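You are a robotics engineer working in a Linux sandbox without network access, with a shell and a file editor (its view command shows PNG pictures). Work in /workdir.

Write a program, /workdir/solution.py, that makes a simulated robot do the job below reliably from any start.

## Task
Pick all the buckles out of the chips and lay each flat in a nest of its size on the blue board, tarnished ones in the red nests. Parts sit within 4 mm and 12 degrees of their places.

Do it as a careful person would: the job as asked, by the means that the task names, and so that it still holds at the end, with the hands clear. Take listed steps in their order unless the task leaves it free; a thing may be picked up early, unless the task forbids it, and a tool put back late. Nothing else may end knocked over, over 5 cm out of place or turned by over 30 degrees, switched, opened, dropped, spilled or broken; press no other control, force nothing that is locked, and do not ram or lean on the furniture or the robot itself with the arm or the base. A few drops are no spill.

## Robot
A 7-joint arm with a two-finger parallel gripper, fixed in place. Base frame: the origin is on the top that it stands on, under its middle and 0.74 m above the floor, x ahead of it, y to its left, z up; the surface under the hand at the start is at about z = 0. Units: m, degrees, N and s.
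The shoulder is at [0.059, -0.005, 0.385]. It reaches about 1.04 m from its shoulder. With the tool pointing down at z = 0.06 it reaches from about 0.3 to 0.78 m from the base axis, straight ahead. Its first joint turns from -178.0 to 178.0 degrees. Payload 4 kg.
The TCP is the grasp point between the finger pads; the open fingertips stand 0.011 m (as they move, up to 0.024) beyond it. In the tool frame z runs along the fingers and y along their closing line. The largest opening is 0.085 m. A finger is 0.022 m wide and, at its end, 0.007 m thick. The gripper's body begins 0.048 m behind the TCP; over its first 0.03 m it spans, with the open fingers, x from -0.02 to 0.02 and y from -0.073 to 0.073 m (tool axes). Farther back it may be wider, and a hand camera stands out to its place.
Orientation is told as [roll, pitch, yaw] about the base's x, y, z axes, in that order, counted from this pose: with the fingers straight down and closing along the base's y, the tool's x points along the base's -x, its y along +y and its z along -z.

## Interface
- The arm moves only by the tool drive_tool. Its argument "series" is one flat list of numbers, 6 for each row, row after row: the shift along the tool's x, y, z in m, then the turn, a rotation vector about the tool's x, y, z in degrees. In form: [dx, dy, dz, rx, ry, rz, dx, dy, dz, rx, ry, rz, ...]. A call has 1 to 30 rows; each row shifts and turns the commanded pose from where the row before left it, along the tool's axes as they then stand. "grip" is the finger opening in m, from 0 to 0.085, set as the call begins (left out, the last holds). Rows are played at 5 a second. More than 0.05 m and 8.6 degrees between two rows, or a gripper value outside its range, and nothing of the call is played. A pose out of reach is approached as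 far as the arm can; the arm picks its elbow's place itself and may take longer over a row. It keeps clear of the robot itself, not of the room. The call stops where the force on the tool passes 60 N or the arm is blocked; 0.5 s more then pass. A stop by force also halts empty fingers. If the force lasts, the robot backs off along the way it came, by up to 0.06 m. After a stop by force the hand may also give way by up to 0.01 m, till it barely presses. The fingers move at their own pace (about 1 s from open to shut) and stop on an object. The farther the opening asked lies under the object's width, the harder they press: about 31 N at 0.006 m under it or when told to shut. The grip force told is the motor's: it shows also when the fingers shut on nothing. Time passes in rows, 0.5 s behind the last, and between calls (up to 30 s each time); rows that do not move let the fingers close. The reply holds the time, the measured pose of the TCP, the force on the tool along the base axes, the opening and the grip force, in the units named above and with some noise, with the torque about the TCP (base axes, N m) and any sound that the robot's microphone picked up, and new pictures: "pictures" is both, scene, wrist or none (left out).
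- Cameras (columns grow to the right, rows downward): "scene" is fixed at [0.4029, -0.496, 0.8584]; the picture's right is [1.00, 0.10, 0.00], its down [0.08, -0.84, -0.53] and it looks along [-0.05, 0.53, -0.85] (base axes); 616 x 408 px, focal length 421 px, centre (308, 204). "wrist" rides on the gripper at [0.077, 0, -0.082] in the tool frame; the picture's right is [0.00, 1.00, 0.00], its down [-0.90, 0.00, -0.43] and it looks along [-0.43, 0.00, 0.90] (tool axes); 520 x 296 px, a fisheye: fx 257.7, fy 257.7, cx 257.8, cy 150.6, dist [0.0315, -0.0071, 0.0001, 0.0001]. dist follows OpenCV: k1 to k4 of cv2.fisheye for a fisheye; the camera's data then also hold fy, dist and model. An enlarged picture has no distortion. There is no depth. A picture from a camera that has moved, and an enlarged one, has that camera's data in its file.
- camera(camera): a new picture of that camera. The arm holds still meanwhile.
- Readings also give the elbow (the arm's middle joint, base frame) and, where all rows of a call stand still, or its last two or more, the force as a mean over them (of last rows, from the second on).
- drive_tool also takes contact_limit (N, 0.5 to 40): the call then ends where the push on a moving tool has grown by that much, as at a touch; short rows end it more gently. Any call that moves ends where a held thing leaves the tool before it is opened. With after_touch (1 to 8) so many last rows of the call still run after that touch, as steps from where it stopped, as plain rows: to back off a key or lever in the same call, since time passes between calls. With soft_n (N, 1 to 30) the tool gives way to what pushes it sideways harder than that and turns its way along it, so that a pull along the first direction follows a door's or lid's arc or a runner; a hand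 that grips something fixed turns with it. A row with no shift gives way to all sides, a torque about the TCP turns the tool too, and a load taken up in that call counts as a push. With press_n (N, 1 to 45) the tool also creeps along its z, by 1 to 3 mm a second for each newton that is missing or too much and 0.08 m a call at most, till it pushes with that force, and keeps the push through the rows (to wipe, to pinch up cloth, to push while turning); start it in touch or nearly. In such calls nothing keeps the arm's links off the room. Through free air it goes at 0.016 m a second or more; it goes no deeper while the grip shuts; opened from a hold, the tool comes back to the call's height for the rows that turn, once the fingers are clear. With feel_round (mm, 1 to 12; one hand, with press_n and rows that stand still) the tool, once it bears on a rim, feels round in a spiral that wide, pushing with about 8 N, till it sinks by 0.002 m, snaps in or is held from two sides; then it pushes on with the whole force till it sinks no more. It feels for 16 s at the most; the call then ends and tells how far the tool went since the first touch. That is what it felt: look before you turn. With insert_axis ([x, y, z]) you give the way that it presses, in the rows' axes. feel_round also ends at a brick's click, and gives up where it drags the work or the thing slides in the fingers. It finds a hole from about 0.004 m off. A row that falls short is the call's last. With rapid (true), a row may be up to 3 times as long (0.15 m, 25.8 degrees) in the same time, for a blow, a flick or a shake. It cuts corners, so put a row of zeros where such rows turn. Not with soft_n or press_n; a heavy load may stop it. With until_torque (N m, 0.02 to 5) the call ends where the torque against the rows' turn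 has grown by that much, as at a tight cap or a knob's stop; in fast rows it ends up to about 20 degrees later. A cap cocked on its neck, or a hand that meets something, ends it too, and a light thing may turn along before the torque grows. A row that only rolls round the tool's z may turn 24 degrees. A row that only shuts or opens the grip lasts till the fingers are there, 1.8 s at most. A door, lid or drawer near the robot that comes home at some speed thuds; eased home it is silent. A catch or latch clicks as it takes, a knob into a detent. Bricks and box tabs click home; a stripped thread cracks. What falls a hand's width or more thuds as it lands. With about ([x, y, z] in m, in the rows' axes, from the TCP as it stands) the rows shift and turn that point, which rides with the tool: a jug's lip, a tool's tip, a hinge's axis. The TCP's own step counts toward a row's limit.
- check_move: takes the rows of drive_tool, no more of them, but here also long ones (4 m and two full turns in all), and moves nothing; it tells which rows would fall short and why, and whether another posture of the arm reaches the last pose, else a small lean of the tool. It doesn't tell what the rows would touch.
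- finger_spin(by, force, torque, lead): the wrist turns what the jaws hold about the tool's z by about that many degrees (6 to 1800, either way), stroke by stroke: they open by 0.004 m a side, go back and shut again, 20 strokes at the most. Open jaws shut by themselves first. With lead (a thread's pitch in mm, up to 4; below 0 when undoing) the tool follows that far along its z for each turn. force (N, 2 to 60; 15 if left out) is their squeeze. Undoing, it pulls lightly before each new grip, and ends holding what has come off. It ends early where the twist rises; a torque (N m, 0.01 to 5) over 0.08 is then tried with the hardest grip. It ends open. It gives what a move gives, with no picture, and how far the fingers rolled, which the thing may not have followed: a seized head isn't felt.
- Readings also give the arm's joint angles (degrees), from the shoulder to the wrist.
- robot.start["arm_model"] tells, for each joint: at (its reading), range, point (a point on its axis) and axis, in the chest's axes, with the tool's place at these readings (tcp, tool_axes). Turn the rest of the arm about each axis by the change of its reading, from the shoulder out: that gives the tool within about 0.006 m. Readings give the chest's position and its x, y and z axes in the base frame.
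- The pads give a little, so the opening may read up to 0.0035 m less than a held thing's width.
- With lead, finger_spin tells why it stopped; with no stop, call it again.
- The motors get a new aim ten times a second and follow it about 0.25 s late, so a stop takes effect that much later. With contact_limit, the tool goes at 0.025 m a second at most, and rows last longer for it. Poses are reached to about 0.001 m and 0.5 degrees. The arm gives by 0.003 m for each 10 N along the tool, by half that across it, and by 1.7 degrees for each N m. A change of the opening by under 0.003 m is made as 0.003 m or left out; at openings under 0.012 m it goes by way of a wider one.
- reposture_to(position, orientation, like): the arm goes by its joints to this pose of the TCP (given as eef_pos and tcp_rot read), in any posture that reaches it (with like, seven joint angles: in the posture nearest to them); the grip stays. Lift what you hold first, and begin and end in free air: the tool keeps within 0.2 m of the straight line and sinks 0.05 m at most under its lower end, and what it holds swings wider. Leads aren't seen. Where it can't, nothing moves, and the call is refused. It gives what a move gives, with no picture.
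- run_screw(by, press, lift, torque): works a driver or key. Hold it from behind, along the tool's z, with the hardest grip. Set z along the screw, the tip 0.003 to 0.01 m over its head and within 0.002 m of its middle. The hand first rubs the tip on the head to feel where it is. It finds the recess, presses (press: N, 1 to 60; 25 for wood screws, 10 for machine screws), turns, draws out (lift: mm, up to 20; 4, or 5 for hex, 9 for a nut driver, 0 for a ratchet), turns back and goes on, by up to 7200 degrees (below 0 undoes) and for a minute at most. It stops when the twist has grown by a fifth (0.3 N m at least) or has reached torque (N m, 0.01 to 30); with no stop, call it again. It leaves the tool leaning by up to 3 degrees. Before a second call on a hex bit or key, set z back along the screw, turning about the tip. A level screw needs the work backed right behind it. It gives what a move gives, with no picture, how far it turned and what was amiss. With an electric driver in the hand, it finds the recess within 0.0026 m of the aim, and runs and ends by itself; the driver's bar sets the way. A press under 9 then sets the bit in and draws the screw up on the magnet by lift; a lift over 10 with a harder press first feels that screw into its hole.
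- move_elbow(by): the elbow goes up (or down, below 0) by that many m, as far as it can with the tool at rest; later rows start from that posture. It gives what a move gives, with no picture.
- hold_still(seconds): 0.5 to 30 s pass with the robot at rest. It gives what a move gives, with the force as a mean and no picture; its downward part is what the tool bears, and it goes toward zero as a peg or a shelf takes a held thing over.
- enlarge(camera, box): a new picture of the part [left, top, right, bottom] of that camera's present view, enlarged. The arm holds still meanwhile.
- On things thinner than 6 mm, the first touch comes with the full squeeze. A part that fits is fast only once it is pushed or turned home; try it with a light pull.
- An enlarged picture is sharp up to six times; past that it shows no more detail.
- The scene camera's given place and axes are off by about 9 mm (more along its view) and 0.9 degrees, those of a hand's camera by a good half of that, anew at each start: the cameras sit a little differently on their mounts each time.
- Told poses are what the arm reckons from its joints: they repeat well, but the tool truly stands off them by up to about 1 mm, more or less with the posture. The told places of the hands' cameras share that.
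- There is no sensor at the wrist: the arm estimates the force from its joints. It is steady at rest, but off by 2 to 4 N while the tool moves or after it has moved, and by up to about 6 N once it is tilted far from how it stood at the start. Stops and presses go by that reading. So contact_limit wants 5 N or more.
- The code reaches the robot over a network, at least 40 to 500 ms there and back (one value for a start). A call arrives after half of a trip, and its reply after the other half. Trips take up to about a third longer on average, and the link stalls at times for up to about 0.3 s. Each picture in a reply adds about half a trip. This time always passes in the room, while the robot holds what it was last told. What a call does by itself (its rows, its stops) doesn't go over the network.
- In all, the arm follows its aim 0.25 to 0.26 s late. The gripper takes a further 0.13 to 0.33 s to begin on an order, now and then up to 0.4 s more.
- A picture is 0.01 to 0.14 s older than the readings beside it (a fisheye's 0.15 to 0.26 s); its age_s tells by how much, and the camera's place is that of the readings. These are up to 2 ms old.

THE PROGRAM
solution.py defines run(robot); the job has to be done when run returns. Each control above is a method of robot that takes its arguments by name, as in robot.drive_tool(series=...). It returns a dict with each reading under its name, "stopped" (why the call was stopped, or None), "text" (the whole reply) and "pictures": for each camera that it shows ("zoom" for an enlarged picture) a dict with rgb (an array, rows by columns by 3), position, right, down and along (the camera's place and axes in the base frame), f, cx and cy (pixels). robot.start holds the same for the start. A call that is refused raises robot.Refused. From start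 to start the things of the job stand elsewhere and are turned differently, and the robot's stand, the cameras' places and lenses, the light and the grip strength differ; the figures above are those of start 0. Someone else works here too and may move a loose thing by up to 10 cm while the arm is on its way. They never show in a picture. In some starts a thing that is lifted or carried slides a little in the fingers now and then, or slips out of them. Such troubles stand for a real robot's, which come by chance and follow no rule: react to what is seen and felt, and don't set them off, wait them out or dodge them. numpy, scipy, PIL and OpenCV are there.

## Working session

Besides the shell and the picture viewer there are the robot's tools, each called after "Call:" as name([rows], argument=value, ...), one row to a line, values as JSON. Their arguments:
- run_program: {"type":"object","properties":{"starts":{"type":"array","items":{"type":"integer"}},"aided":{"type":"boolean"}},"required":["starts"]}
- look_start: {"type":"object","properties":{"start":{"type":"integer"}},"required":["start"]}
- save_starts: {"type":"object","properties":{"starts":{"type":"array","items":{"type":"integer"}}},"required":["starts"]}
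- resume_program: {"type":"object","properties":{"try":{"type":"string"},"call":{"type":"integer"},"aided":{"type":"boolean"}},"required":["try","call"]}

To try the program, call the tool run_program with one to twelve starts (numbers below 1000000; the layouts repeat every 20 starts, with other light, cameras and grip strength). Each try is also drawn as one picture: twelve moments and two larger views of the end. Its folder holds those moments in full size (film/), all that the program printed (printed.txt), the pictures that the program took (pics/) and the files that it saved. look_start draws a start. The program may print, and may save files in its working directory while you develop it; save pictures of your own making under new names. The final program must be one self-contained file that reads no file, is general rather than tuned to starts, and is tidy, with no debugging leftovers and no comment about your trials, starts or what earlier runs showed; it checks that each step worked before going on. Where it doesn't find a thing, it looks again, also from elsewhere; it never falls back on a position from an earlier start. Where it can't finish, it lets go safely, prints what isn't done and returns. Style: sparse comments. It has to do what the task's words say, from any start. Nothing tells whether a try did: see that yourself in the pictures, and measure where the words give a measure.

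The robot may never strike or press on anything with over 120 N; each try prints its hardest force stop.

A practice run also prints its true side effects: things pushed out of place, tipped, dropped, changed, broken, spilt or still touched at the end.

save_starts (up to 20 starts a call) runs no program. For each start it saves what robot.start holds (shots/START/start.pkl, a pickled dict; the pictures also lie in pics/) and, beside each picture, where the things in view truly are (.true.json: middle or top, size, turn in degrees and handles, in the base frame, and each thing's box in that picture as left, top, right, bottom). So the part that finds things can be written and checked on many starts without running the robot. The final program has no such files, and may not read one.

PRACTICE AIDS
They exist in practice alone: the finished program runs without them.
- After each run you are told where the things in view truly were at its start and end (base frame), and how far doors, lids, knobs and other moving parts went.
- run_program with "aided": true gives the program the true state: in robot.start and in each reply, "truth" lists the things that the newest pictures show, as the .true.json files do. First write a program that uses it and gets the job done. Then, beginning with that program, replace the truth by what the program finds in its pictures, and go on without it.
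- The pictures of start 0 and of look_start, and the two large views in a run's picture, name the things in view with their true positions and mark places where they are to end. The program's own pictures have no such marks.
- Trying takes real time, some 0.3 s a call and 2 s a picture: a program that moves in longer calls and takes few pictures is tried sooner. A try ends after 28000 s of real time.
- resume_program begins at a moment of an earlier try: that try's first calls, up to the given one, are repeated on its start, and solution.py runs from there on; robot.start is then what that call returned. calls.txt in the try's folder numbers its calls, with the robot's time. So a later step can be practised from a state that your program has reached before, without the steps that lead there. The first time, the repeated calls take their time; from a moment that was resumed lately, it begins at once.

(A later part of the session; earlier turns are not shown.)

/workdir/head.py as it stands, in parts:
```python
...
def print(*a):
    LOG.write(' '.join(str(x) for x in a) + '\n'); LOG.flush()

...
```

View /workdir/v/a.png

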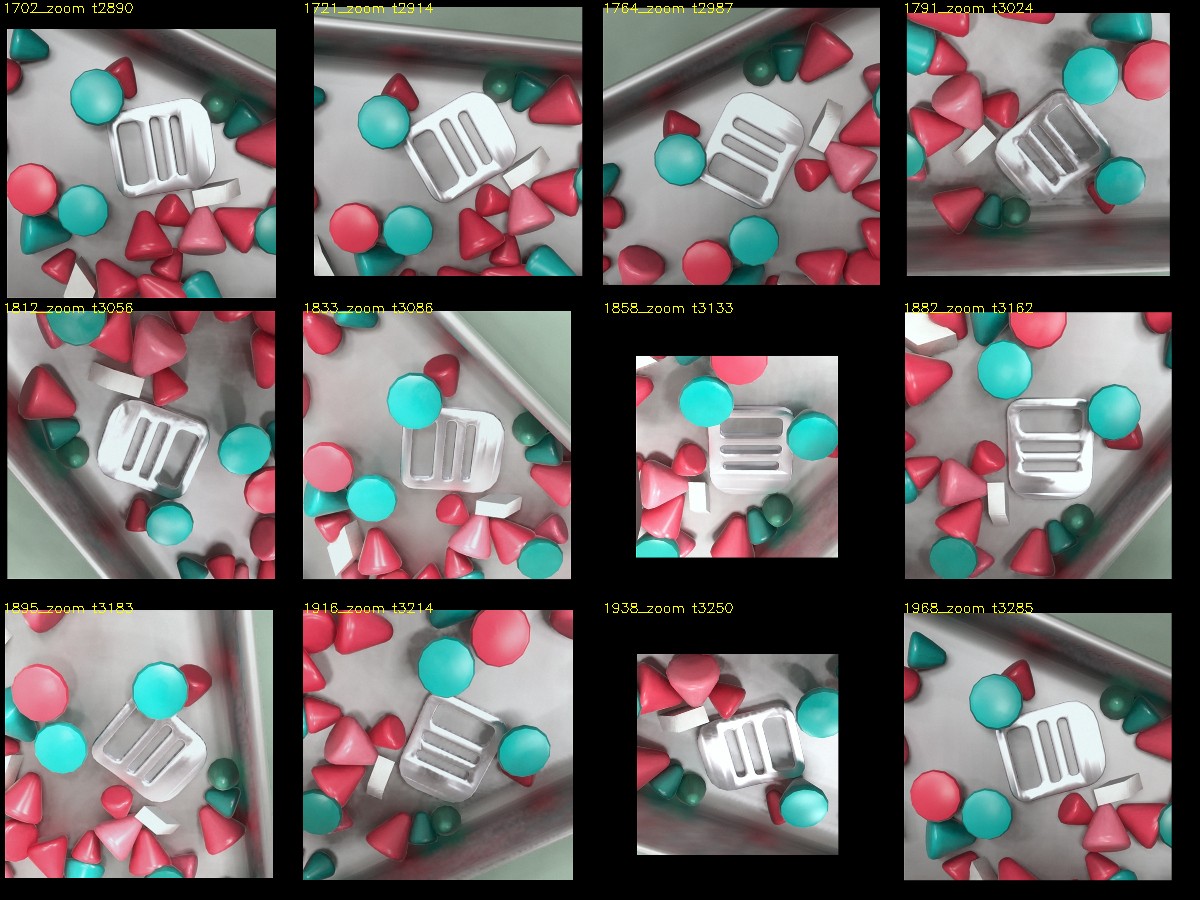

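```bash
cd /workdir && cat > t66.py <<'E'
import glob,re,collections
R=collections.defaultdict(lambda:[0,0,0,0])
for f in glob.glob('runs/02[45]_*/log.txt'):
    if '025_start278' in f: continue
    L=open(f).read().splitlines(); risk=None; z=None
    for i,l in enumerate(L):
        if 'HANDLE' in l: risk=None
        if '  seen <' in l: z=float(re.findall(r'-?\d+\.?\d*',l.split('seen <')[1])[2]); 
        if '  option' in l: risk=float(l.split('risk')[1].split()[0])
        if '  grip <' in l: rough='ROUGH' in l; bite=float(l.split('bite')[1].split()[0])
        if '  closed' in l and risk is not None:
            a=[float(x) for x in re.findall(r'-?\d+\.?\d*',l.split('closed')[1])]
            nxt=[]
            for m in L[i+1:]:
                if 'HANDLE' in m or 'CLEAR' in m or '  set down' in m or '  place ' in m or '  shed' in m: break
                nxt.append(m)
            bad=any('SETBACK' in m for m in nxt)
            k=0 if not bad else 1 if a[2]>2.4 else 2 if a[3]<4 else 3
            R[('rough' if rough else 'square', min(b for b in (0.02,0.15,0.4,0.8,99) if risk<b))][k]+=1
print('ok, stopped high, empty, lost')
for k in sorted(R): print(k,R[k])
E
python3 t66.py; python3 hs.py 025_start266 1000 4200 | cut -c1-140 | head -60
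```

```text
ok, stopped high, empty, lost
('rough', 0.02) [8, 9, 5, 1]
('rough', 0.15) [0, 6, 2, 1]
('rough', 0.4) [1, 7, 5, 0]
('rough', 0.8) [2, 6, 3, 2]
('rough', 99) [2, 14, 3, 16]
('square', 0.02) [334, 13, 8, 34]
('square', 0.15) [20, 5, 2, 1]
('square', 0.4) [9, 4, 1, 0]
('square', 0.8) [2, 5, 0, 2]
('square', 99) [3, 6, 0, 3]
1020 medi [101 293 26] t5 s.91 c.00 T[101 292 26 -12 5] G(90,5,b4.6) 35/35 h0.5 31N set
1098 medi [415 -5 3] t0 s.89 c.00 T[414 -5 3 -165 0] ok G(90,35,b3.1) 35/35 h0.1 30N LOST S1
1202 CLEAR [ 85 360 20] 42x19 chip False str
1252 medi [77 358 8] t35 s.27 c.00 T[79 359 24 6 150] S1 S1
1289 CLEAR [ 89 357 4] 38x11 chip False S1 S1
1315 CLEAR [ 91 363 20] 38x15 chip False
1339 medi [78 359 24] t31 s.66 c.00 T[79 359 24 6 150] str G(180,-16,b3.4) 46/42 h0.4 2N 
1412 medi [79 360 25] t30 s.68 c.00 T[79 359 24 6 150] stopped in row 11: the
1436 medi [79 359 24] t31 s.63 c.00 T[79 359 24 6 150] R(330,0,b4.8) 54/47 h6.6 1N 
1478 medi [78 359 22] t29 s.79 c.00 T[79 359 24 6 150] G(0,29,b2.1) 41/42 h1.4 30N set
1541 medi [623 35 2] t179 s.77 c.00 T[623 35 3 -45 180] ok G(90,62,b2.9) 35/35 h0.2 30N set
1607 medi [544 3 3] t0 s.91 c.00 T[544 3 3 45 0] ok G(90,35,b3.1) 35/35 h-0.2 30N place
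1707 medi [492 214 13] t19 s.77 c.02 T[492 214 14 -109 20] G(90,-13,b4.6) 41/35 h15.1 0N 
1752 medi [414 298 23] t2 s.80 c.00 T[414 297 22 -23 0] G(90,-1,b4.4) 35/35 h0.4 15N place
1814 medi [49 282 21] t0 s.93 c.00 T[49 282 21 0 0]
1819 medi [328 173 23] t1 s.74 c.00 T[328 173 22 -114 0] G(90,-2,b4.4) 35/35 h0.6 15N LOST
1918 medi [164 261 24] t26 s.78 c.00 T[164 260 23 107 26] G(90,-26,b3.9) 35/35 h0.6 31N set
1998 medi [554 35 3] t0 s.87 c.00 T[554 35 3 30 0] ok G(90,35,b3.1) 35/35 h0.8 30N LOST
2073 medi [410 141 10] t4 s.04 c.02 T[415 140 32 0 28]
2106 medi [413 138 25] t18 s.09 c.02 T[415 140 32 0 28]
2139 medi [415 140 32] t28 s.46 c.00 T[415 140 32 0 28] G(90,-28,b4.6) 35/35 h0.4 15N shed set
2271 medi [414 -6 3] t0 s.79 c.00 T[414 -6 3 -14 0] ok the arm fell short
2321 medi [414 -6 3] t0 s.85 c.00 T[414 -6 3 -14 0] str ok G(90,35,b3.1) 35/35 h0.2 31N place
2449 medi [121 282 21] t0 s.93 c.00 T[121 282 21 0 0]
2457 smal [331 306 14] t30 s.50 c.08 T[331 306 14 89 30] G(270,90,b3.7) 28/28 h0.2 15N shed set
2605 smal [413 -9 2] t0 s.86 c.00 T[413 -9 2 -15 0] ok G(90,35,b2.5) 28/28 h-0.1 30N place
2697 smal [193 224 20] t0 s.93 c.00 T[194 225 20 0 0]
2705 smal [327 363 18] t2 s.72 c.00 T[327 363 17 -56 0] G(90,-2,b3.6) 28/28 h0.7 15N shed set
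2801 smal [414 35 2] t0 s.88 c.00 T[413 36 2 -180 0] ok G(90,50,b2.5) 28/28 h0.1 30N place
2898 smal [-24 224 21] t0 s.71 c.00 T[-24 224 20 0 0] str
2965 smal [409 362 18] t2 s.86 c.00 T[409 362 17 -125 0] G(90,-1,b3.5) 28/28 h0.3 15N shed set
3056 smal [415 35 2] t0 s.88 c.00 T[414 35 2 -165 0] ok G(90,40,b2.4) 28/28 h0.3 31N place
3166 smal [49 225 20] t0 s.88 c.00 T[48 225 20 0 0]
3189 smal [497 298 16] t34 s.61 c.10 T[497 298 15 94 33] G(90,-34,b3.9) 28/28 h0.1 12N shed set
3297 smal [483 36 2] t0 s.88 c.00 T[483 36 2 13 0] ok G(90,40,b2.4) 28/28 h0.7 30N place
3383 smal [120 224 20] t0 s.91 c.00 T[121 224 20 0 0]
3390 smal [591 356 7] t0 s.38 c.05 T[591 357 6 -57 0] G(180,-0,b2.9) 40/33 h3.8 1N 
3445 smal [474 240 7] t7 s.60 c.05 T[474 240 7 131 8] R(255,0,b3.1) 39/32 h14.0 0N 
3495 tarn [319 240 17] t3 s.62 c.00 T[319 240 16 -113 4] G(90,3,b3.6) 28/28 h1.5 12N 
3541 medi [493 214 13] t20 s.72 c.02 T[492 214 14 -109 21] R(270,0,b2.9) 34/35 h0.6 12N shed set
3621 medi [413 -4 3] t0 s.84 c.00 T[413 -5 3 -164 0] ok G(90,35,b3.1) 35/35 h-0.1 31N place
3711 medi [193 282 21] t0 s.93 c.00 T[193 282 21 0 0]
3729 smal [474 241 7] t7 s.64 c.07 T[474 241 7 130 8] R(225,0,b2.5) 44/38 h5.8 0N 
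3764 smal [589 359 6] t1 s.33 c.15 T[589 358 6 -57 0] R(30,0,b2.4) 28/38 h4.1 2N 
3804 tarn [322 247 16] t3 s.60 c.00 T[321 247 16 -120 4] G(90,19,b3.1) 28/28 h0.2 12N shed set
3890 tarn [556 -4 2] t0 s.69 c.00 T[555 -4 2 150 0] ok G(90,35,b2.5) 28/28 h0.0 30N place
3990 tarn [193 172 20] t0 s.78 c.00 T[193 172 20 0 0]
4007 smal [475 239 8] t7 s.68 c.09 T[475 240 7 129 8] R(45,0,b2.5) 35/38 h1.7 17N 
4046 smal [590 359 7] t2 s.35 c.11 T[590 359 6 -57 0] G(180,29,b2.0) 33/33 h0.3 11N 
4096 smal [472 234 7] t1 s.61 c.08 T[472 234 6 129 0] R(240,0,b3.5) 36/36 h-0.1 16N eecc 
4154 smal [595 358 10] t19 s.52 c.03 T[594 358 10 -55 19] G(0,49,b1.7) 33/33 h-0.8 11N
```

```bash
cd /workdir; wc -l src/*; cat build.py; cat x_full.py; cat src/h_job.py
```

```text
   137 src/a_geometry.py
   144 src/b_robot.py
   181 src/c_view.py
   290 src/d_kit.py
   315 src/e_buckle.py
   302 src/f_arm.py
   268 src/g_grip.py
   728 src/h_job.py
  2365 total
import sys, glob, re
DEV = '''
import time as _time
_LOG = []
def note(*a):
    if not _LOG: _LOG.extend([open('log.txt', 'w'), _time.time()])
    _LOG[0].write('%4d ' % (_time.time() - _LOG[1]) + ' '.join(str(x) for x in a) + '\\n'); _LOG[0].flush()
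    if _time.time() - _LOG[1] > LIMIT: raise KeyboardInterrupt
LIMIT = 3600
def truth(job, point, nest=None):
    things = [k for k in job.arm.shot.get('truth') or [] if apart(k['centre'], point) < 0.03]
    if not things: return ''
    k = min(things, key=lambda k: np.linalg.norm(k['centre'] - point))
    if nest: return f"| TRUE {((job.room.board.pose @ nest.seat).local(k['centre']) / MM).round(1)} yaw {wrap(k['yaw'] - job.room.board.pose.yaw):.0f} tilt {k['tilt']} z {k['foot_top_z']}"
    return f"| true {k['name'][:4]} {(np.array(k['centre']) / MM).round()} yaw {k['yaw']} tilt {k['tilt']}"
def robot_keys(arm): return set(arm.robot.start) | {'stopped', 'text', 'pictures', 'truth'}
_KEPT = []
def keep(job, tag, b, v):
    if tag == 'inspect' and len(b.guesses) < 7 and b.score > 0.5: return
    import pickle, os
    os.makedirs('views', exist_ok=True); _KEPT.append(0)
    pickle.dump(dict(tag=tag, t=int(_time.time() - _LOG[1]), size=b.size, pose=(b.pose.p, b.pose.R), guesses=[(g.p, g.R) for g in b.guesses], pic=dict(job.arm.shot['pictures']['zoom']), tool=(v.tool.p, v.tool.R), opening=v.opening, mount=v.mount.copy(), gains=job.arm.gains, truth=job.arm.shot.get('truth'), board=(job.room.board.pose.p, job.room.board.pose.R)), open('views/%03d.pkl' % len(_KEPT), 'wb'))
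np.set_printoptions(suppress=True, linewidth=200, legacy='1.25')
_view_by = Arm.view_by; _LEAF = []
def _watched(self, *a, **k):
    v = _view_by(self, *a, **k)
    for t in self.shot.get('truth') or []:
        if 'buckle' not in t['name'] and (not _LEAF or np.abs(np.subtract(_LEAF[-1], [*t['centre'], t['yaw'] / 500])).max() > 0.0015):
            _LEAF.append([*t['centre'], t['yaw'] / 500]); note('LEAFLET', t['centre'], t['yaw'])
    return v
Arm.view_by = _watched
'''
TAIL = '''
_run = run
def run(robot):
    try: _run(robot)
    except KeyboardInterrupt: print('TIME LIMIT')
    except Exception:
        import traceback; open('error.txt', 'w').write(traceback.format_exc()); print('CRASH', traceback.format_exc().splitlines()[-1])
'''
parts = sorted(glob.glob('/workdir/src/[a-y]_*.py'))
text = ''.join(open(p).read() for p in parts)
mode = sys.argv[1] if len(sys.argv) > 1 else 'dev'
if mode == 'final':
    open('/workdir/solution.py', 'w').write(''.join(l for l in text.splitlines(True) if '# DEV' not in l))
else:
    open('/workdir/core.py', 'w').write(text + '\n\ndef note(*a): print(*a)\nnp.set_printoptions(suppress=True, linewidth=200, legacy="1.25")\n')
    if mode != 'core':
        open('/workdir/solution.py', 'w').write(text + DEV + (open(mode).read() if mode != 'dev' else '') + TAIL)
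LIMIT = 5000
# ---------------------------------------------------------------- the job

KINDS = ('large', 'medium', 'small', 'tarnished')
STATIONS = [(x, y) for y in (-0.23, -0.27) for x in (0.40, 0.47, 0.33, 0.54)]
MOST_TRIES, MOST_SHOVES, MOST_PICKUPS, MOST_STEPS = 16, 12, 8, 220
HIGHEST_DROP = 0.011


def count_near(places, place):
    return sum(apart(place, other) < 0.02 for other in places)


class Job:
    def __init__(self, robot):
        self.room = Room()
        self.arm = Arm(robot, self.room)
        self.loose, self.strays = [], []
        self.pickups, self.shifted = [], []  # where strays were gone for, and where things were pushed
        self.doubts = []  # where close looks found no buckle
        self.steps = 0

    @property
    def seated(self):
        return [nest.buckle for nest in self.room.board.nests if nest.buckle]

    @property
    def fresh_strays(self):
        return [thing for thing in self.strays if count_near(self.pickups, thing.pose.p) < 3]

    @property
    def wanted_sizes(self):
        return sorted({nest.size for nest in self.open_nests()})

    def open_nests(self, kind=None):
        return [nest for nest in self.room.board.nests if not nest.buckle and kind in (None, nest.kind)]

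    def free_nests(self, kind):
        """The open nests that no loose buckle lies on."""
        board = self.room.board
        return [nest for nest in self.open_nests(kind) if not any(
            (np.abs(board.pose.local(b.outline)[:, :2] - nest.place[:2]) < nest.half - MM).all(1).any()
            for b in self.loose)]

    def on_table(self, buckle):
        return self.room.ground(buckle.pose.p[None])[0] == 0

    def has_to_wait(self, buckle):
        """Whether no nest is free for a buckle that is in nobody's way."""
        return not self.free_nests(buckle.kind) and self.room.board.height(buckle.pose.p[None])[0] == 0

    # -------- finding things

    def find_kit(self):
        arm, room = self.arm, self.room
        scene = View(arm.robot.start['pictures']['scene'])
        room.tray = Tray.find([scene])
        arm.insist(arm.move(arm.pose.at_height(max(0.34, arm.pose.p[2]))))
        places = [room.tray.pose((0, -0.02, 0.32))] if room.tray else []
        views = []
        for place in places + [about('z', angle) @ (0.45, 0, 0.34) for angle in (0, 30, -30, -60)]:
            for heading in (240, 180, 130):
                if arm.travel(Pose(place, aimed(bearing(place - SHOULDER) + heading)), grip=WIDE_OPEN):
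                    views.append(arm.wide_view())
            room.tray, room.board = Tray.find(views), Board.find(views + [scene])
            if room.tray and room.board:
                room.sheet = Sheet(room.board)
                arm.gains = room.tray.gains(views)
                if self.calibrate():
                    room.tray.align(views, (0.005, 0.002))
                    return
            room.board = None
        raise Setback('the tray and the board were not found')

    def calibrate(self):
        arm, board = self.arm, self.room.board
        views = [arm.look_at(board.pose((*place, SEAT)), 0.24, 0.105, board.pose.yaw + heading, slant)
                 for heading, place, slant in ((180, (0.06, 0.0), 15), (270, (0.0, 0.05), 0),
                                               (90, (-0.03, 0.05), 0), (0, (0.07, 0.05), 15))]
        if not board.calibrate(views, arm.mount):
            return False
        self.room.sheet = Sheet(board)
        views = []
        for x in (0.0, 0.25):
            arm.face(board.pose((x, 0.17, 0.03)), 0.42, board.pose.yaw + 90, 30)
            views.append(arm.wide_view())
        self.room.sheet.align(views)
        note('sheet', board.pose.local(self.room.sheet.foot.p).round(3), round(wrap(self.room.sheet.foot.yaw - board.pose.yaw), 1))  # DEV
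        return True

    def scan(self, centre, heading=None, slant=0.0, least=0.25):
        """Looks round the centre and adds the buckles there to the loose ones; tells whether any was new."""
        room, centre = self.room, np.array([*centre[:2], 0.0])
        centre[2] = 0.017 if room.ground(centre[None])[0] else 0.003
        try:
            view = self.arm.look_at(centre, 0.34, 0.1, heading, slant)
        except Setback:
            return False
        seated = self.seated

        def needed(place):
            return least if room.tray.holds(place) else 0.42 + 0.16 * any(apart(b.pose.p, place) < 0.04 for b in seated)

        found = search(view, centre, 0.085, self.wanted_sizes, seated, slants=3 * (slant > 20), places=14, choices=2)
        added = self.add([buckle for buckle in found if buckle.score > needed(buckle.pose.p)], view)
        self.watch(view, centre, 0.1)
        return added

    def add(self, found, view):
        """Adds those buckles to the loose ones that are not known yet; tells whether there was any."""
        def is_new(buckle):
            place = buckle.pose.p
            return (self.room.sheet.gap(np.linspace(place, view.pose.p)).min() > 0.004 and count_near(self.doubts, place) < 2
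                    and not any(b.size == buckle.size and apart(b.pose.p, place) < 0.008 for b in self.loose + self.seated))

        found = list(filter(is_new, found))
        for buckle in found:
            buckle.clean = self.steps == 0
        self.loose = distinct(self.loose + found)
        return any(buckle in self.loose for buckle in found)

    def watch(self, view, centre, half):
        """Notes and returns what lies about on the table or board."""
        things = [thing for thing in strays(view, self.room, centre, half, self.loose + self.seated)
                  if self.room.sheet.gap(thing.pose.p[None])[0] > 0.025]
        self.strays = [old for old in self.strays if all(apart(old.pose.p, new.pose.p) > 0.015 for new in things)] + things
        if things: note('  STRAYS', things); keep(self, 'stray', Buckle('small', things[0].pose), view)  # DEV
        return things

    def scan_round(self, point):
        """Looks for a buckle that has left this place."""
        for shift in ((0, 0), (1, 1), (1, -1), (-1, 1), (-1, -1)):
            if self.scan(point[:2] + 0.075 * np.array(shift)):
                return

    def survey_tray(self, round_number):
        """Looks over the tray: from above, then a little aslant, then toward its walls for a buckle that leans on one."""
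        tray, slant = self.room.tray.pose, 15 * (round_number % 3)
        self.loose = [buckle for buckle in self.loose if not self.room.tray.holds(buckle.pose.p)]
        for x, y in ((-1, 1), (0, 1), (1, 1), (1, -1), (0, -1), (-1, -1)):
            headings = {bearing((x, 2 * y)), bearing((2 * x, y))} if slant > 20 else [-90 - 70 * round_number]
            for heading in headings:
                self.scan(tray((0.112 * x, 0.064 * y, 0)), tray.yaw + heading, slant, 0.2 if round_number else 0.25)
        note('survey', len(self.loose), *[f'\n   {b}' for b in self.loose])  # DEV

    def survey_table(self):
        """Looks over the board and the table round it and the tray."""
        room = self.room
        places = [room.board.pose((x, y, 0)) for x in np.arange(-0.24, 0.7, 0.16) for y in (0.08, -0.08, -0.24)]
        for place in sorted(places, key=lambda place: apart(place, room.board.pose((0.15, -0.05, 0)))):
            if len(self.loose) < len(self.open_nests()) and not room.tray.holds(place, 0.04) and np.hypot(*place[:2]) > 0.15:
                self.scan(place)

    def look_for_buckles(self, round_number):
        self.survey_tray(round_number)
        if round_number % 2:
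            self.survey_table()

    def inspect(self, expected):
        """The buckle as close looks find it, with the pictures."""
        arm, size, views, candidates, buckle = self.arm, expected.size, [], [expected], expected
        place, tray = expected.pose.p, self.room.tray

        def likelihood(candidate):
            turned = expected.clean and candidate.pose.R[:, 1] @ expected.pose.R[:, 1] < 0
            buried = max(0, -0.003 - candidate.outline[:, 2].min())
            return (candidate.score + 0.12 * (candidate in guessed) - 0.15 * turned - 30 * buried
                    - candidate.is_one_of(self.seated, views[0]))

        looks = [(0, 0), (50, 20), (-100, 20)]
        for turn_by, slant in looks[expected.tries // 3 % 2:][:2]:
            heading, face = lean_and_heading(arm.pose.R)[1] + turn_by, buckle.frame.R[:, 2]
            if tray.holds(place) and expected.frame.tilt > 60:
                behind = buckle.frame.tilt > 80 and face @ (place - tray.pose.p) > 0
                heading, slant = bearing(face if behind else -face) + (25 if views else -25), 32
            elif expected.steep and views:
                heading = bearing(-face)
            views.append(arm.look_at(place, 0.15, 0.6 * SIZES[size][1] + 0.022, heading, slant))
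            keep(self, 'inspect', expected, views[-1])  # DEV
            guessed, candidates = expected.by_guesses(views), [buckle.refit(views) for buckle in candidates]
            if max(map(likelihood, guessed + candidates)) < 0.75:
                found = search(views[-1], place, 0.018, [size], self.seated, 2 + 2 * expected.steep, places=3, choices=3)
                candidates += [expected.at(buckle.pose).refit(views) for buckle in found]
            clearest = max(candidates, key=lambda candidate: candidate.score)
            if self.on_table(clearest) and clearest.pose.p[2] < 0.008:
                guessed += clearest.laid_flat(views)
            buckle = max(guessed + candidates, key=likelihood)
            note('  seen', buckle, 'guessed' * (buckle in guessed), round(max(b.score for b in candidates), 2), truth(self, buckle.pose.p))  # DEV
            if buckle.score > 0.6:
                break
        return buckle, views

    def check_side(self, buckle, views):
        """The buckle with the side up that its arch shows in slanted looks, and whether they leave no doubt."""
        heading, lead = lean_and_heading(self.arm.pose.R)[1], 0
        heading += wrap(2 * (buckle.frame.yaw - heading)) / 2
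        for turn_by in (0, 90, 180, 270):
            views.append(self.arm.look_at(buckle.pose.p, 0.15, 0.75 * SIZES[buckle.size][1] + 0.02, heading + turn_by, 40))
            keep(self, 'side', buckle, views[-1])  # DEV
            up, down = (max(buckle.at(pose.shifted(z * UP)).refit(views[-1:]).score for z in (-MM, 0, MM))
                        for pose in (buckle.frame, buckle.frame @ FLIPPED))
            lead += up - down
            note('  side', 'up', round(up, 2), 'down', round(down, 2))  # DEV
            if abs(lead) > 0.1 and max(up, down) > 0.66:
                break
        return buckle.at(buckle.frame if lead > 0 else buckle.frame @ FLIPPED).refit(views), abs(lead) > 0.1

    def examine(self, buckle, views):
        """A buckle on the table, with the side that is up and whether it is clear of chips."""
        (buckle, sure), length = self.check_side(buckle, views), SIZES[buckle.size][1]
        things = self.watch(views[-1], buckle.pose.p, 0.75 * length + 0.03)
        buckle.clean = ((sure or buckle.tries > 8) and buckle.frame.tilt < 6 and not buckle.laden
                        and all(apart(thing.pose.p, buckle.pose.p) > 0.65 * length + 0.015 for thing in things))
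        note('  examined', buckle, 'things', len(things), 'clean', buckle.clean)  # DEV
        if buckle.clean:
            level = Pose((*buckle.pose.p[:2], SIZES[buckle.size][2] / 2), about('z', buckle.frame.yaw))
            buckle.pose = level if buckle.face_up else level @ FLIPPED
        return buckle

    # -------- moving one buckle

    def handle(self, expected):
        """Brings a buckle one step on; wherever it ends up it is among the loose ones until it is seen seated."""
        room, board = self.room, self.room.board
        expected.tries += 1
        buckle, views = self.inspect(expected)
        needed = 0.2 if room.tray.holds(buckle.pose.p) or expected.steep and buckle.steep else 0.35
< truncated lines 287-514 >
...elease, 0.002, rest=2, contact_limit=8)
        note('  release off', ((arm.pose.p - release.p) / MM).round(1))  # DEV
        arm.held.expect(room.board.pose @ nest.seat, placement.short, placement.short)
        self.release(arm.held.pose)
        return True

    def release(self, pose):
        arm = self.arm
        self.loose.append(arm.held.at(pose))
        arm.held, self.doubts = None, []
        arm.grip(arm.opening + PLAY)
        arm.back_out()

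    def set_down(self):
        """Lays the held buckle on the table, face up if it can be, and turned for the grip that it needs next."""
        arm, room, held = self.arm, self.room, self.arm.held
        nest = self.target(held.kind)
        next_grip = nest.grips[0][1] if nest else Grip(held.size, 90, 0, 0, SIZES[held.size][2] / 2)
        hand = Hand.at(arm.opening + PLAY)
        rim, body = held.outline, hand.body
        backmost = next(lean for lean in range(-48, 1, 2)
                        if (body @ aimed(0, lean)[2]).min() > (np.vstack([rim, hand.soles]) @ aimed(0, lean)[2]).min() + 0.002)
        for side in (Pose(), FLIPPED):
            hold = held.pose @ side
            excess = np.clip(flat_lean(hold), backmost, 62) - flat_lean(hold)
            if abs(excess) < 80:
                break
            next_grip = Grip(held.size, 90, 62, 0, SIZES[held.size][2] / 2)
        tipped = Pose(hold.p, about('y', -excess) @ hold.R)
        options = []
        for (x, y), yaw in itertools.product(STATIONS, range(0, 360, 15)):
            lying = Pose(room.board.pose((x, y, SIZES[held.size][2] / 2)), about('z', yaw))
            tool, regrip = lying @ tipped.inverse(), lying @ next_grip.tool
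            points = np.vstack([tool(hand.soles), tool(rim), tool(body) - 0.003 * UP])
            tool = tool.shifted((0.5 * MM - points[:, 2].min()) * UP)
            nearest = min((apart(other.pose.p, lying.p) for other in self.loose + self.strays), default=1)
            if nearest > 0.05 and room.admits(tool, arm.opening + PLAY) and room.admits(regrip, next_grip.width + 0.03):
                span = np.linalg.norm(wrist_of(regrip) - SHOULDER)
                cost = (abs(winding(tool) - arm.wound) / 150 + abs(winding(regrip) - winding(tool)) / 150
                        + abs(span - 0.45) / 0.1 + 5 * (not 25 < winding(regrip) < 345)
                        + 5 * (apart(arm.tip, lying.p) < 0.06) + 10 * (nearest < 0.075))
                options.append((cost, len(options), lying, tool))
        for _, _, lying, tool in sorted(options)[:60:3]:
            hover = tool.shifted(0.035 * UP)
            if room.admits(hover, arm.opening + PLAY) and arm.travel(hover, [tool]):
                note('  set down', 'excess', round(excess), 'flat lean', round(flat_lean(hold)), 'low', round(tool(rim)[:, 2].min() / MM, 1))  # DEV
                arm.way_back = [hover]
                arm.insist(arm.move(tool.shifted(0.006 * UP), 0.012))
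                arm.move(tool, 0.002, rest=2, contact_limit=8)
                self.release(lying @ side)
                return
        raise Setback('no place to lay it down')

    def shove(self, buckle, nest, lying):
        """Pushes a buckle that lies short of its nest toward it with the shut fingers."""
        arm, room = self.arm, self.room
        if not (lying.p[1] > 1.5 * MM and abs(lying.p[0]) < 0.008 and abs(lying.yaw) < 30 and lying.tilt < 40
                and lying.p[2] > 1.5 * MM):
            return False
        seat, (_, length, thickness) = room.board.pose @ nest.seat, SIZES[nest.size]
        contact, goal, facing = stroke_for(lying, nest.size)
        beyond = contact[1] > FAR_WALL + 1.5 * MM
        low, back = REST + thickness if beyond else OVER_WALL, unit((contact - goal) * (1, 1, 0))
        run_up = 0.005 + 0.5 * max(seat(contact)[2] - low - 0.002, 0)
        start = np.r_[seat(contact + run_up * back)[:2], low + 0.6 * MM * (not beyond)]
        deepest, *ends = [np.r_[seat(goal + spare * MM * back)[:2], low] for spare in (0, 2, 3, 4, 5)]
        way = arm.reach(((way[0], way[1:], 0), (*way[:-1], way[-1].shifted(deepest - end)))
                        for end in ends for way in itertools.islice(shove_ways(room, start, end, facing), 0, 9, 3))
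        if not way:
            return False
        free, far, above, first, last = way
        note('  shove', (contact[:2] / MM).round(1), 'to', (goal[:2] / MM).round(1), 'low', round(low / MM, 1), 'lean', np.degrees(np.linalg.norm(lean_and_heading(free.R)[0])).round(), 'skew', round(wrap(lean_and_heading(free.R)[1] - seat.yaw - 90)), 'gap', round(room.body_gap(last, 0) / MM, 1))  # DEV
        buckle.expect(seat, max(lying.p[1] - contact[1] + goal[1], 0), lying.p[1])
        buckle.shoves, buckle.tries = buckle.shoves + 1, buckle.tries - 1
        arm.way_back = [far, free]
        arm.insist(arm.move_through([far, above], rest=1))
        arm.way_back = [above, far, free]
        arm.skim(first, last, 0.0045 if beyond or facing else 0.002)
        arm.back_out()
        return True

    # -------- keeping order

    def put_back(self):
        """Lets go of whatever the fingers hold low over a free part of the tray."""
        arm, tray = self.arm, self.room.tray.pose
        spots = [tray((x, y, CHIP_TOP)) for x in np.linspace(-0.11, 0.11, 5) for y in (-0.07, 0, 0.07)]
        spots.sort(key=lambda spot: (any(apart(spot, b.pose.p) < 0.06 for b in self.loose), apart(spot, arm.tip)))
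        below = arm.held.outline[:, 2].max() if arm.held else 0
        for spot, turn_by in itertools.product(spots[:4], (0, 90, -90)):
            height = max(below, fingertip(arm.opening)) + 0.01
            if arm.travel(Pose(spot + height * UP, aimed(lean_and_heading(arm.pose.R)[1] + turn_by))):
                break
        held, arm.held = arm.held, None
        if held:
            held.clean = False
            self.loose.append(held.at((arm.pose @ held.pose).at_height(CHIP_TOP)))
        arm.grip(arm.opening + 0.02)
        arm.move(arm.pose.shifted(0.03 * UP))

    def take_up(self, thing, attempt):
        """Closes on a stray thing and lifts it; tells whether the fingers got there."""
        arm, room = self.arm, self.room
        opening, options = 0.03 if thing.is_chip else min(thing.length + 0.016, WIDE_OPEN), []
        twist = (0, 90, 0, 45)[attempt % 4] if thing.is_chip else 90
        tips = np.vstack([Hand.at(width).tips for width in np.arange(opening, 0, -0.012)])
        for lean, turn_by, shift in itertools.product((0, 30, 55), range(0, 360, 15), (0, -0.004, 0.004, -0.008, 0.008)):
            heading = thing.pose.yaw + twist + turn_by
            R = aimed(heading, lean)
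            tool = Pose(thing.pose.p + about('z', heading) @ (shift, 0, 0) - R @ (-0.007 * (lean > 0), 0, fingertip(0.01) - 0.004), R)
            points = tool(tips)
            rises = [b.outline[:, 2].max() - points[:, 2].min() for b in self.loose + self.seated
                     if (abs(b.pose.local(points)[:, :2]) < SIZES[b.size][:2] / 2 + MM).all(1).any()]
            rise = max([room.rise(points), *rises]) + 1.2 * MM
            tool = tool.shifted(rise * UP)
            if room.admits(tool, opening) and 15 < winding(tool) < 345:
                cost = abs(wrap(2 * turn_by)) / (40 if thing.is_chip else 3) + (points[:, 2].min() + rise) / MM + (shift / 0.004) ** 2
                options.append((cost + lean / 6, len(options), tool))
        ways = (way_down(room, tool, opening) + [tool] for _, _, tool in sorted(options) if way_down(room, tool, opening))
        way = arm.reach(((way[0], way[1:], opening), way) for way in itertools.islice(ways, 0, 15, 3))
        if not way or attempt == 5:
            self.shift(thing)
            return False
        arm.way_back = way[-2::-1]
        arm.move_through(way[1:], 0.005, rest=2, contact_limit=10)
        arm.close_gently(max(thing.width * (0.55, 0.55, 0.35)[attempt % 3], 0.002), 0.0042)
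        note('  take up', thing, 'width', round(arm.opening / MM, 1), arm.reply['grip_force'], 'high', round((arm.pose.p - way[-1].p)[2] / MM, 1), 'lean', np.degrees(np.linalg.norm(lean_and_heading(arm.pose.R)[0])).round())  # DEV
        if arm.opening > 0.025:
            self.hold_upright(thing)
        arm.back_out()
        note('  lifted', round(arm.opening / MM, 1), arm.reply['grip_force'])  # DEV
        return True

    def hold_upright(self, thing):
        """Squeezes a buckle that stands on its edge; the opening tells its size and which way it stands."""
        arm = self.arm
        arm.grip(arm.opening - SQUEEZE)
        size, axis = min(itertools.product(SIZES, (0, 1)), key=lambda pair: abs(SIZES[pair[0]][pair[1]] - arm.opening))
        height = self.room.ground(thing.pose.p[None])[0] + SIZES[size][1 - axis] / 2
        arm.held = Buckle(size, Pose((0, 0, arm.pose.p[2] - height), about('y', 90) @ about('z', 90 - 90 * axis)))
        arm.held.score, arm.held_width = 0.5, arm.opening

    def clear_away(self, expected):
        """Looks closely at something that lies where nothing should, and puts it where it belongs."""
        arm, place = self.arm, expected.pose.p
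        self.strays.remove(expected)
        attempt = count_near(self.pickups, place)
        self.pickups.append(place)
        view = arm.look_at(place, 0.16, 0.06)
        things = self.watch(view, place, 0.055)
        if not things:
            self.pickups = [other for other in self.pickups if apart(other, place) > 0.02]
            return
        thing = min(things, key=lambda thing: apart(thing.pose.p, place))
        if not thing.coloured and self.open_nests():
            centre = np.r_[thing.pose.p[:2], 0.025 if self.room.board.height(thing.pose.p[None])[0] else 0.011]
            found = search(view, centre, 0.02, self.wanted_sizes, self.seated, slants=4, places=3, choices=4)
            note('  wedged?', found[:2])  # DEV
            if self.scan(centre) or self.add([buckle for buckle in found[:1] if buckle.score > 0.25], view):
                return
        self.doubts = []
        if self.take_up(thing, attempt):
            if arm.held:
                self.set_down()
            else:
                self.put_back()

    def look_round(self):
        """Looks over the board and all the table for things that have dropped there."""
        board, tray = self.room.board.pose, self.room.tray.pose
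        places = [board((x, 0, SEAT)) for x in (-0.06, 0.07)]
        places += [board((x, y, 0)) for x, y in ((-0.23, -0.1), (-0.22, 0.17), (0.0, -0.28), (0.25, -0.28), (0.5, -0.28),
                                                 (0.72, -0.28), (0.72, -0.03), (0.72, 0.22), (0.48, 0.24))]
        for place in places + [tray((0.13 * x, 0.1 * y, 0)) for x, y in ((1, 1), (1, -1), (-1, -1), (-1, 1))]:
            if base_gap(place[None])[0] > 0:
                with contextlib.suppress(Setback):
                    self.watch(self.arm.look_at(place, 0.32, 0.15), place, 0.14)

    def recover(self):
        """Gets the hand empty and into free air."""
        arm = self.arm
        place, lost = arm.tip, arm.lost
        if lost:
            arm.held = None
        arm.way_back, way = [], arm.way_back
        if way:
            arm.move_through(way, 0.006, contact_limit=15)
        arm.lift_elbow(0.03)
        higher = arm.pose.shifted(0.03 * UP)
        if self.room.clearance(arm.pose, arm.opening) < min(self.room.clearance(higher, arm.opening), MM):
            arm.move(higher, 0.006, contact_limit=15)
        if arm.held:
            self.put_back()
        elif lost:
            self.scan_round(place)

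    def attempt(self, step, *arguments):
        try:
            if self.arm.flipped:
                self.arm.straighten()
            return step(*arguments)
        except Setback as setback:
            note('SETBACK', str(setback)[:100])  # DEV
        for _ in range(3):
            try:
                return self.recover()
            except Setback as setback:
                note('SETBACK again', str(setback)[:100])  # DEV

    def work(self):
        """Deals with what lies outside the tray first, then with the next buckle in it."""
        while self.steps < MOST_STEPS:
            buckles = [b for b in self.loose if b.tries < (1 if self.has_to_wait(b) else MOST_TRIES)]
            buckle = min(buckles, default=None, key=lambda b: (self.has_to_wait(b), b.tries // 6, self.room.tray.holds(b.pose.p),
                                                               b.misses, KINDS.index(b.kind), -b.score))
            things = [thing for thing in self.strays if count_near(self.pickups, thing.pose.p) < MOST_PICKUPS]
            things = self.fresh_strays or things * (not buckle or bool(self.room.tray.holds(buckle.pose.p)))
            if things:
                note('CLEAR', things[0])  # DEV
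                self.steps += 1
                self.attempt(self.clear_away, things[0])
            elif buckle and self.open_nests():
                note('HANDLE', buckle, 'open', len(self.open_nests()))  # DEV
                self.steps += 1
                self.attempt(self.handle, buckle)
            else:
                return

    def recheck(self):
        """Looks at every seated buckle once more."""
        self.loose = [buckle for buckle in self.loose if not self.room.tray.holds(buckle.pose.p)]
        for nest in self.room.board.nests:
            buckle, nest.buckle = nest.buckle, None
            buckle.tries = 0
            self.loose.append(buckle)
            self.attempt(self.handle, buckle)
        self.work()

    def retire(self):
        arm = self.arm
        if arm.held:
            arm.held = None
            arm.grip(arm.opening + PLAY)
        heading = lean_and_heading(arm.pose.R)[1]
        if not any(arm.travel(Pose(self.room.tray.pose((0, -0.05, 0.25)), aimed(heading + turn_by)), grip=WIDE_OPEN)
                   for turn_by in (0, 90, -90)):
            arm.move(arm.pose.shifted(0.05 * UP), contact_limit=10)

    def run(self):
        try:
            self.find_kit()
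        except Setback as setback:
            print(f'Nothing was done: {setback}.')
            return
        for round_number in range(6):
            for buckle in self.loose:
                buckle.tries = 0
            if any(self.free_nests(kind) for kind in KINDS):
                self.attempt(self.look_for_buckles, round_number)
            self.work()
            self.attempt(self.look_round)
            self.work()
            if not self.open_nests():
                self.recheck()
            if not self.open_nests():
                break
        self.attempt(self.retire)
        if self.open_nests():
            print('Not done: no buckle is seated in these nests:', ', '.join(nest.kind for nest in self.open_nests()))
        if self.strays:
            print('Not done: something may still lie beside the tray, at', *(thing.pose.p[:2].round(3) for thing in self.strays))


def run(robot):
    Job(robot).run()
```

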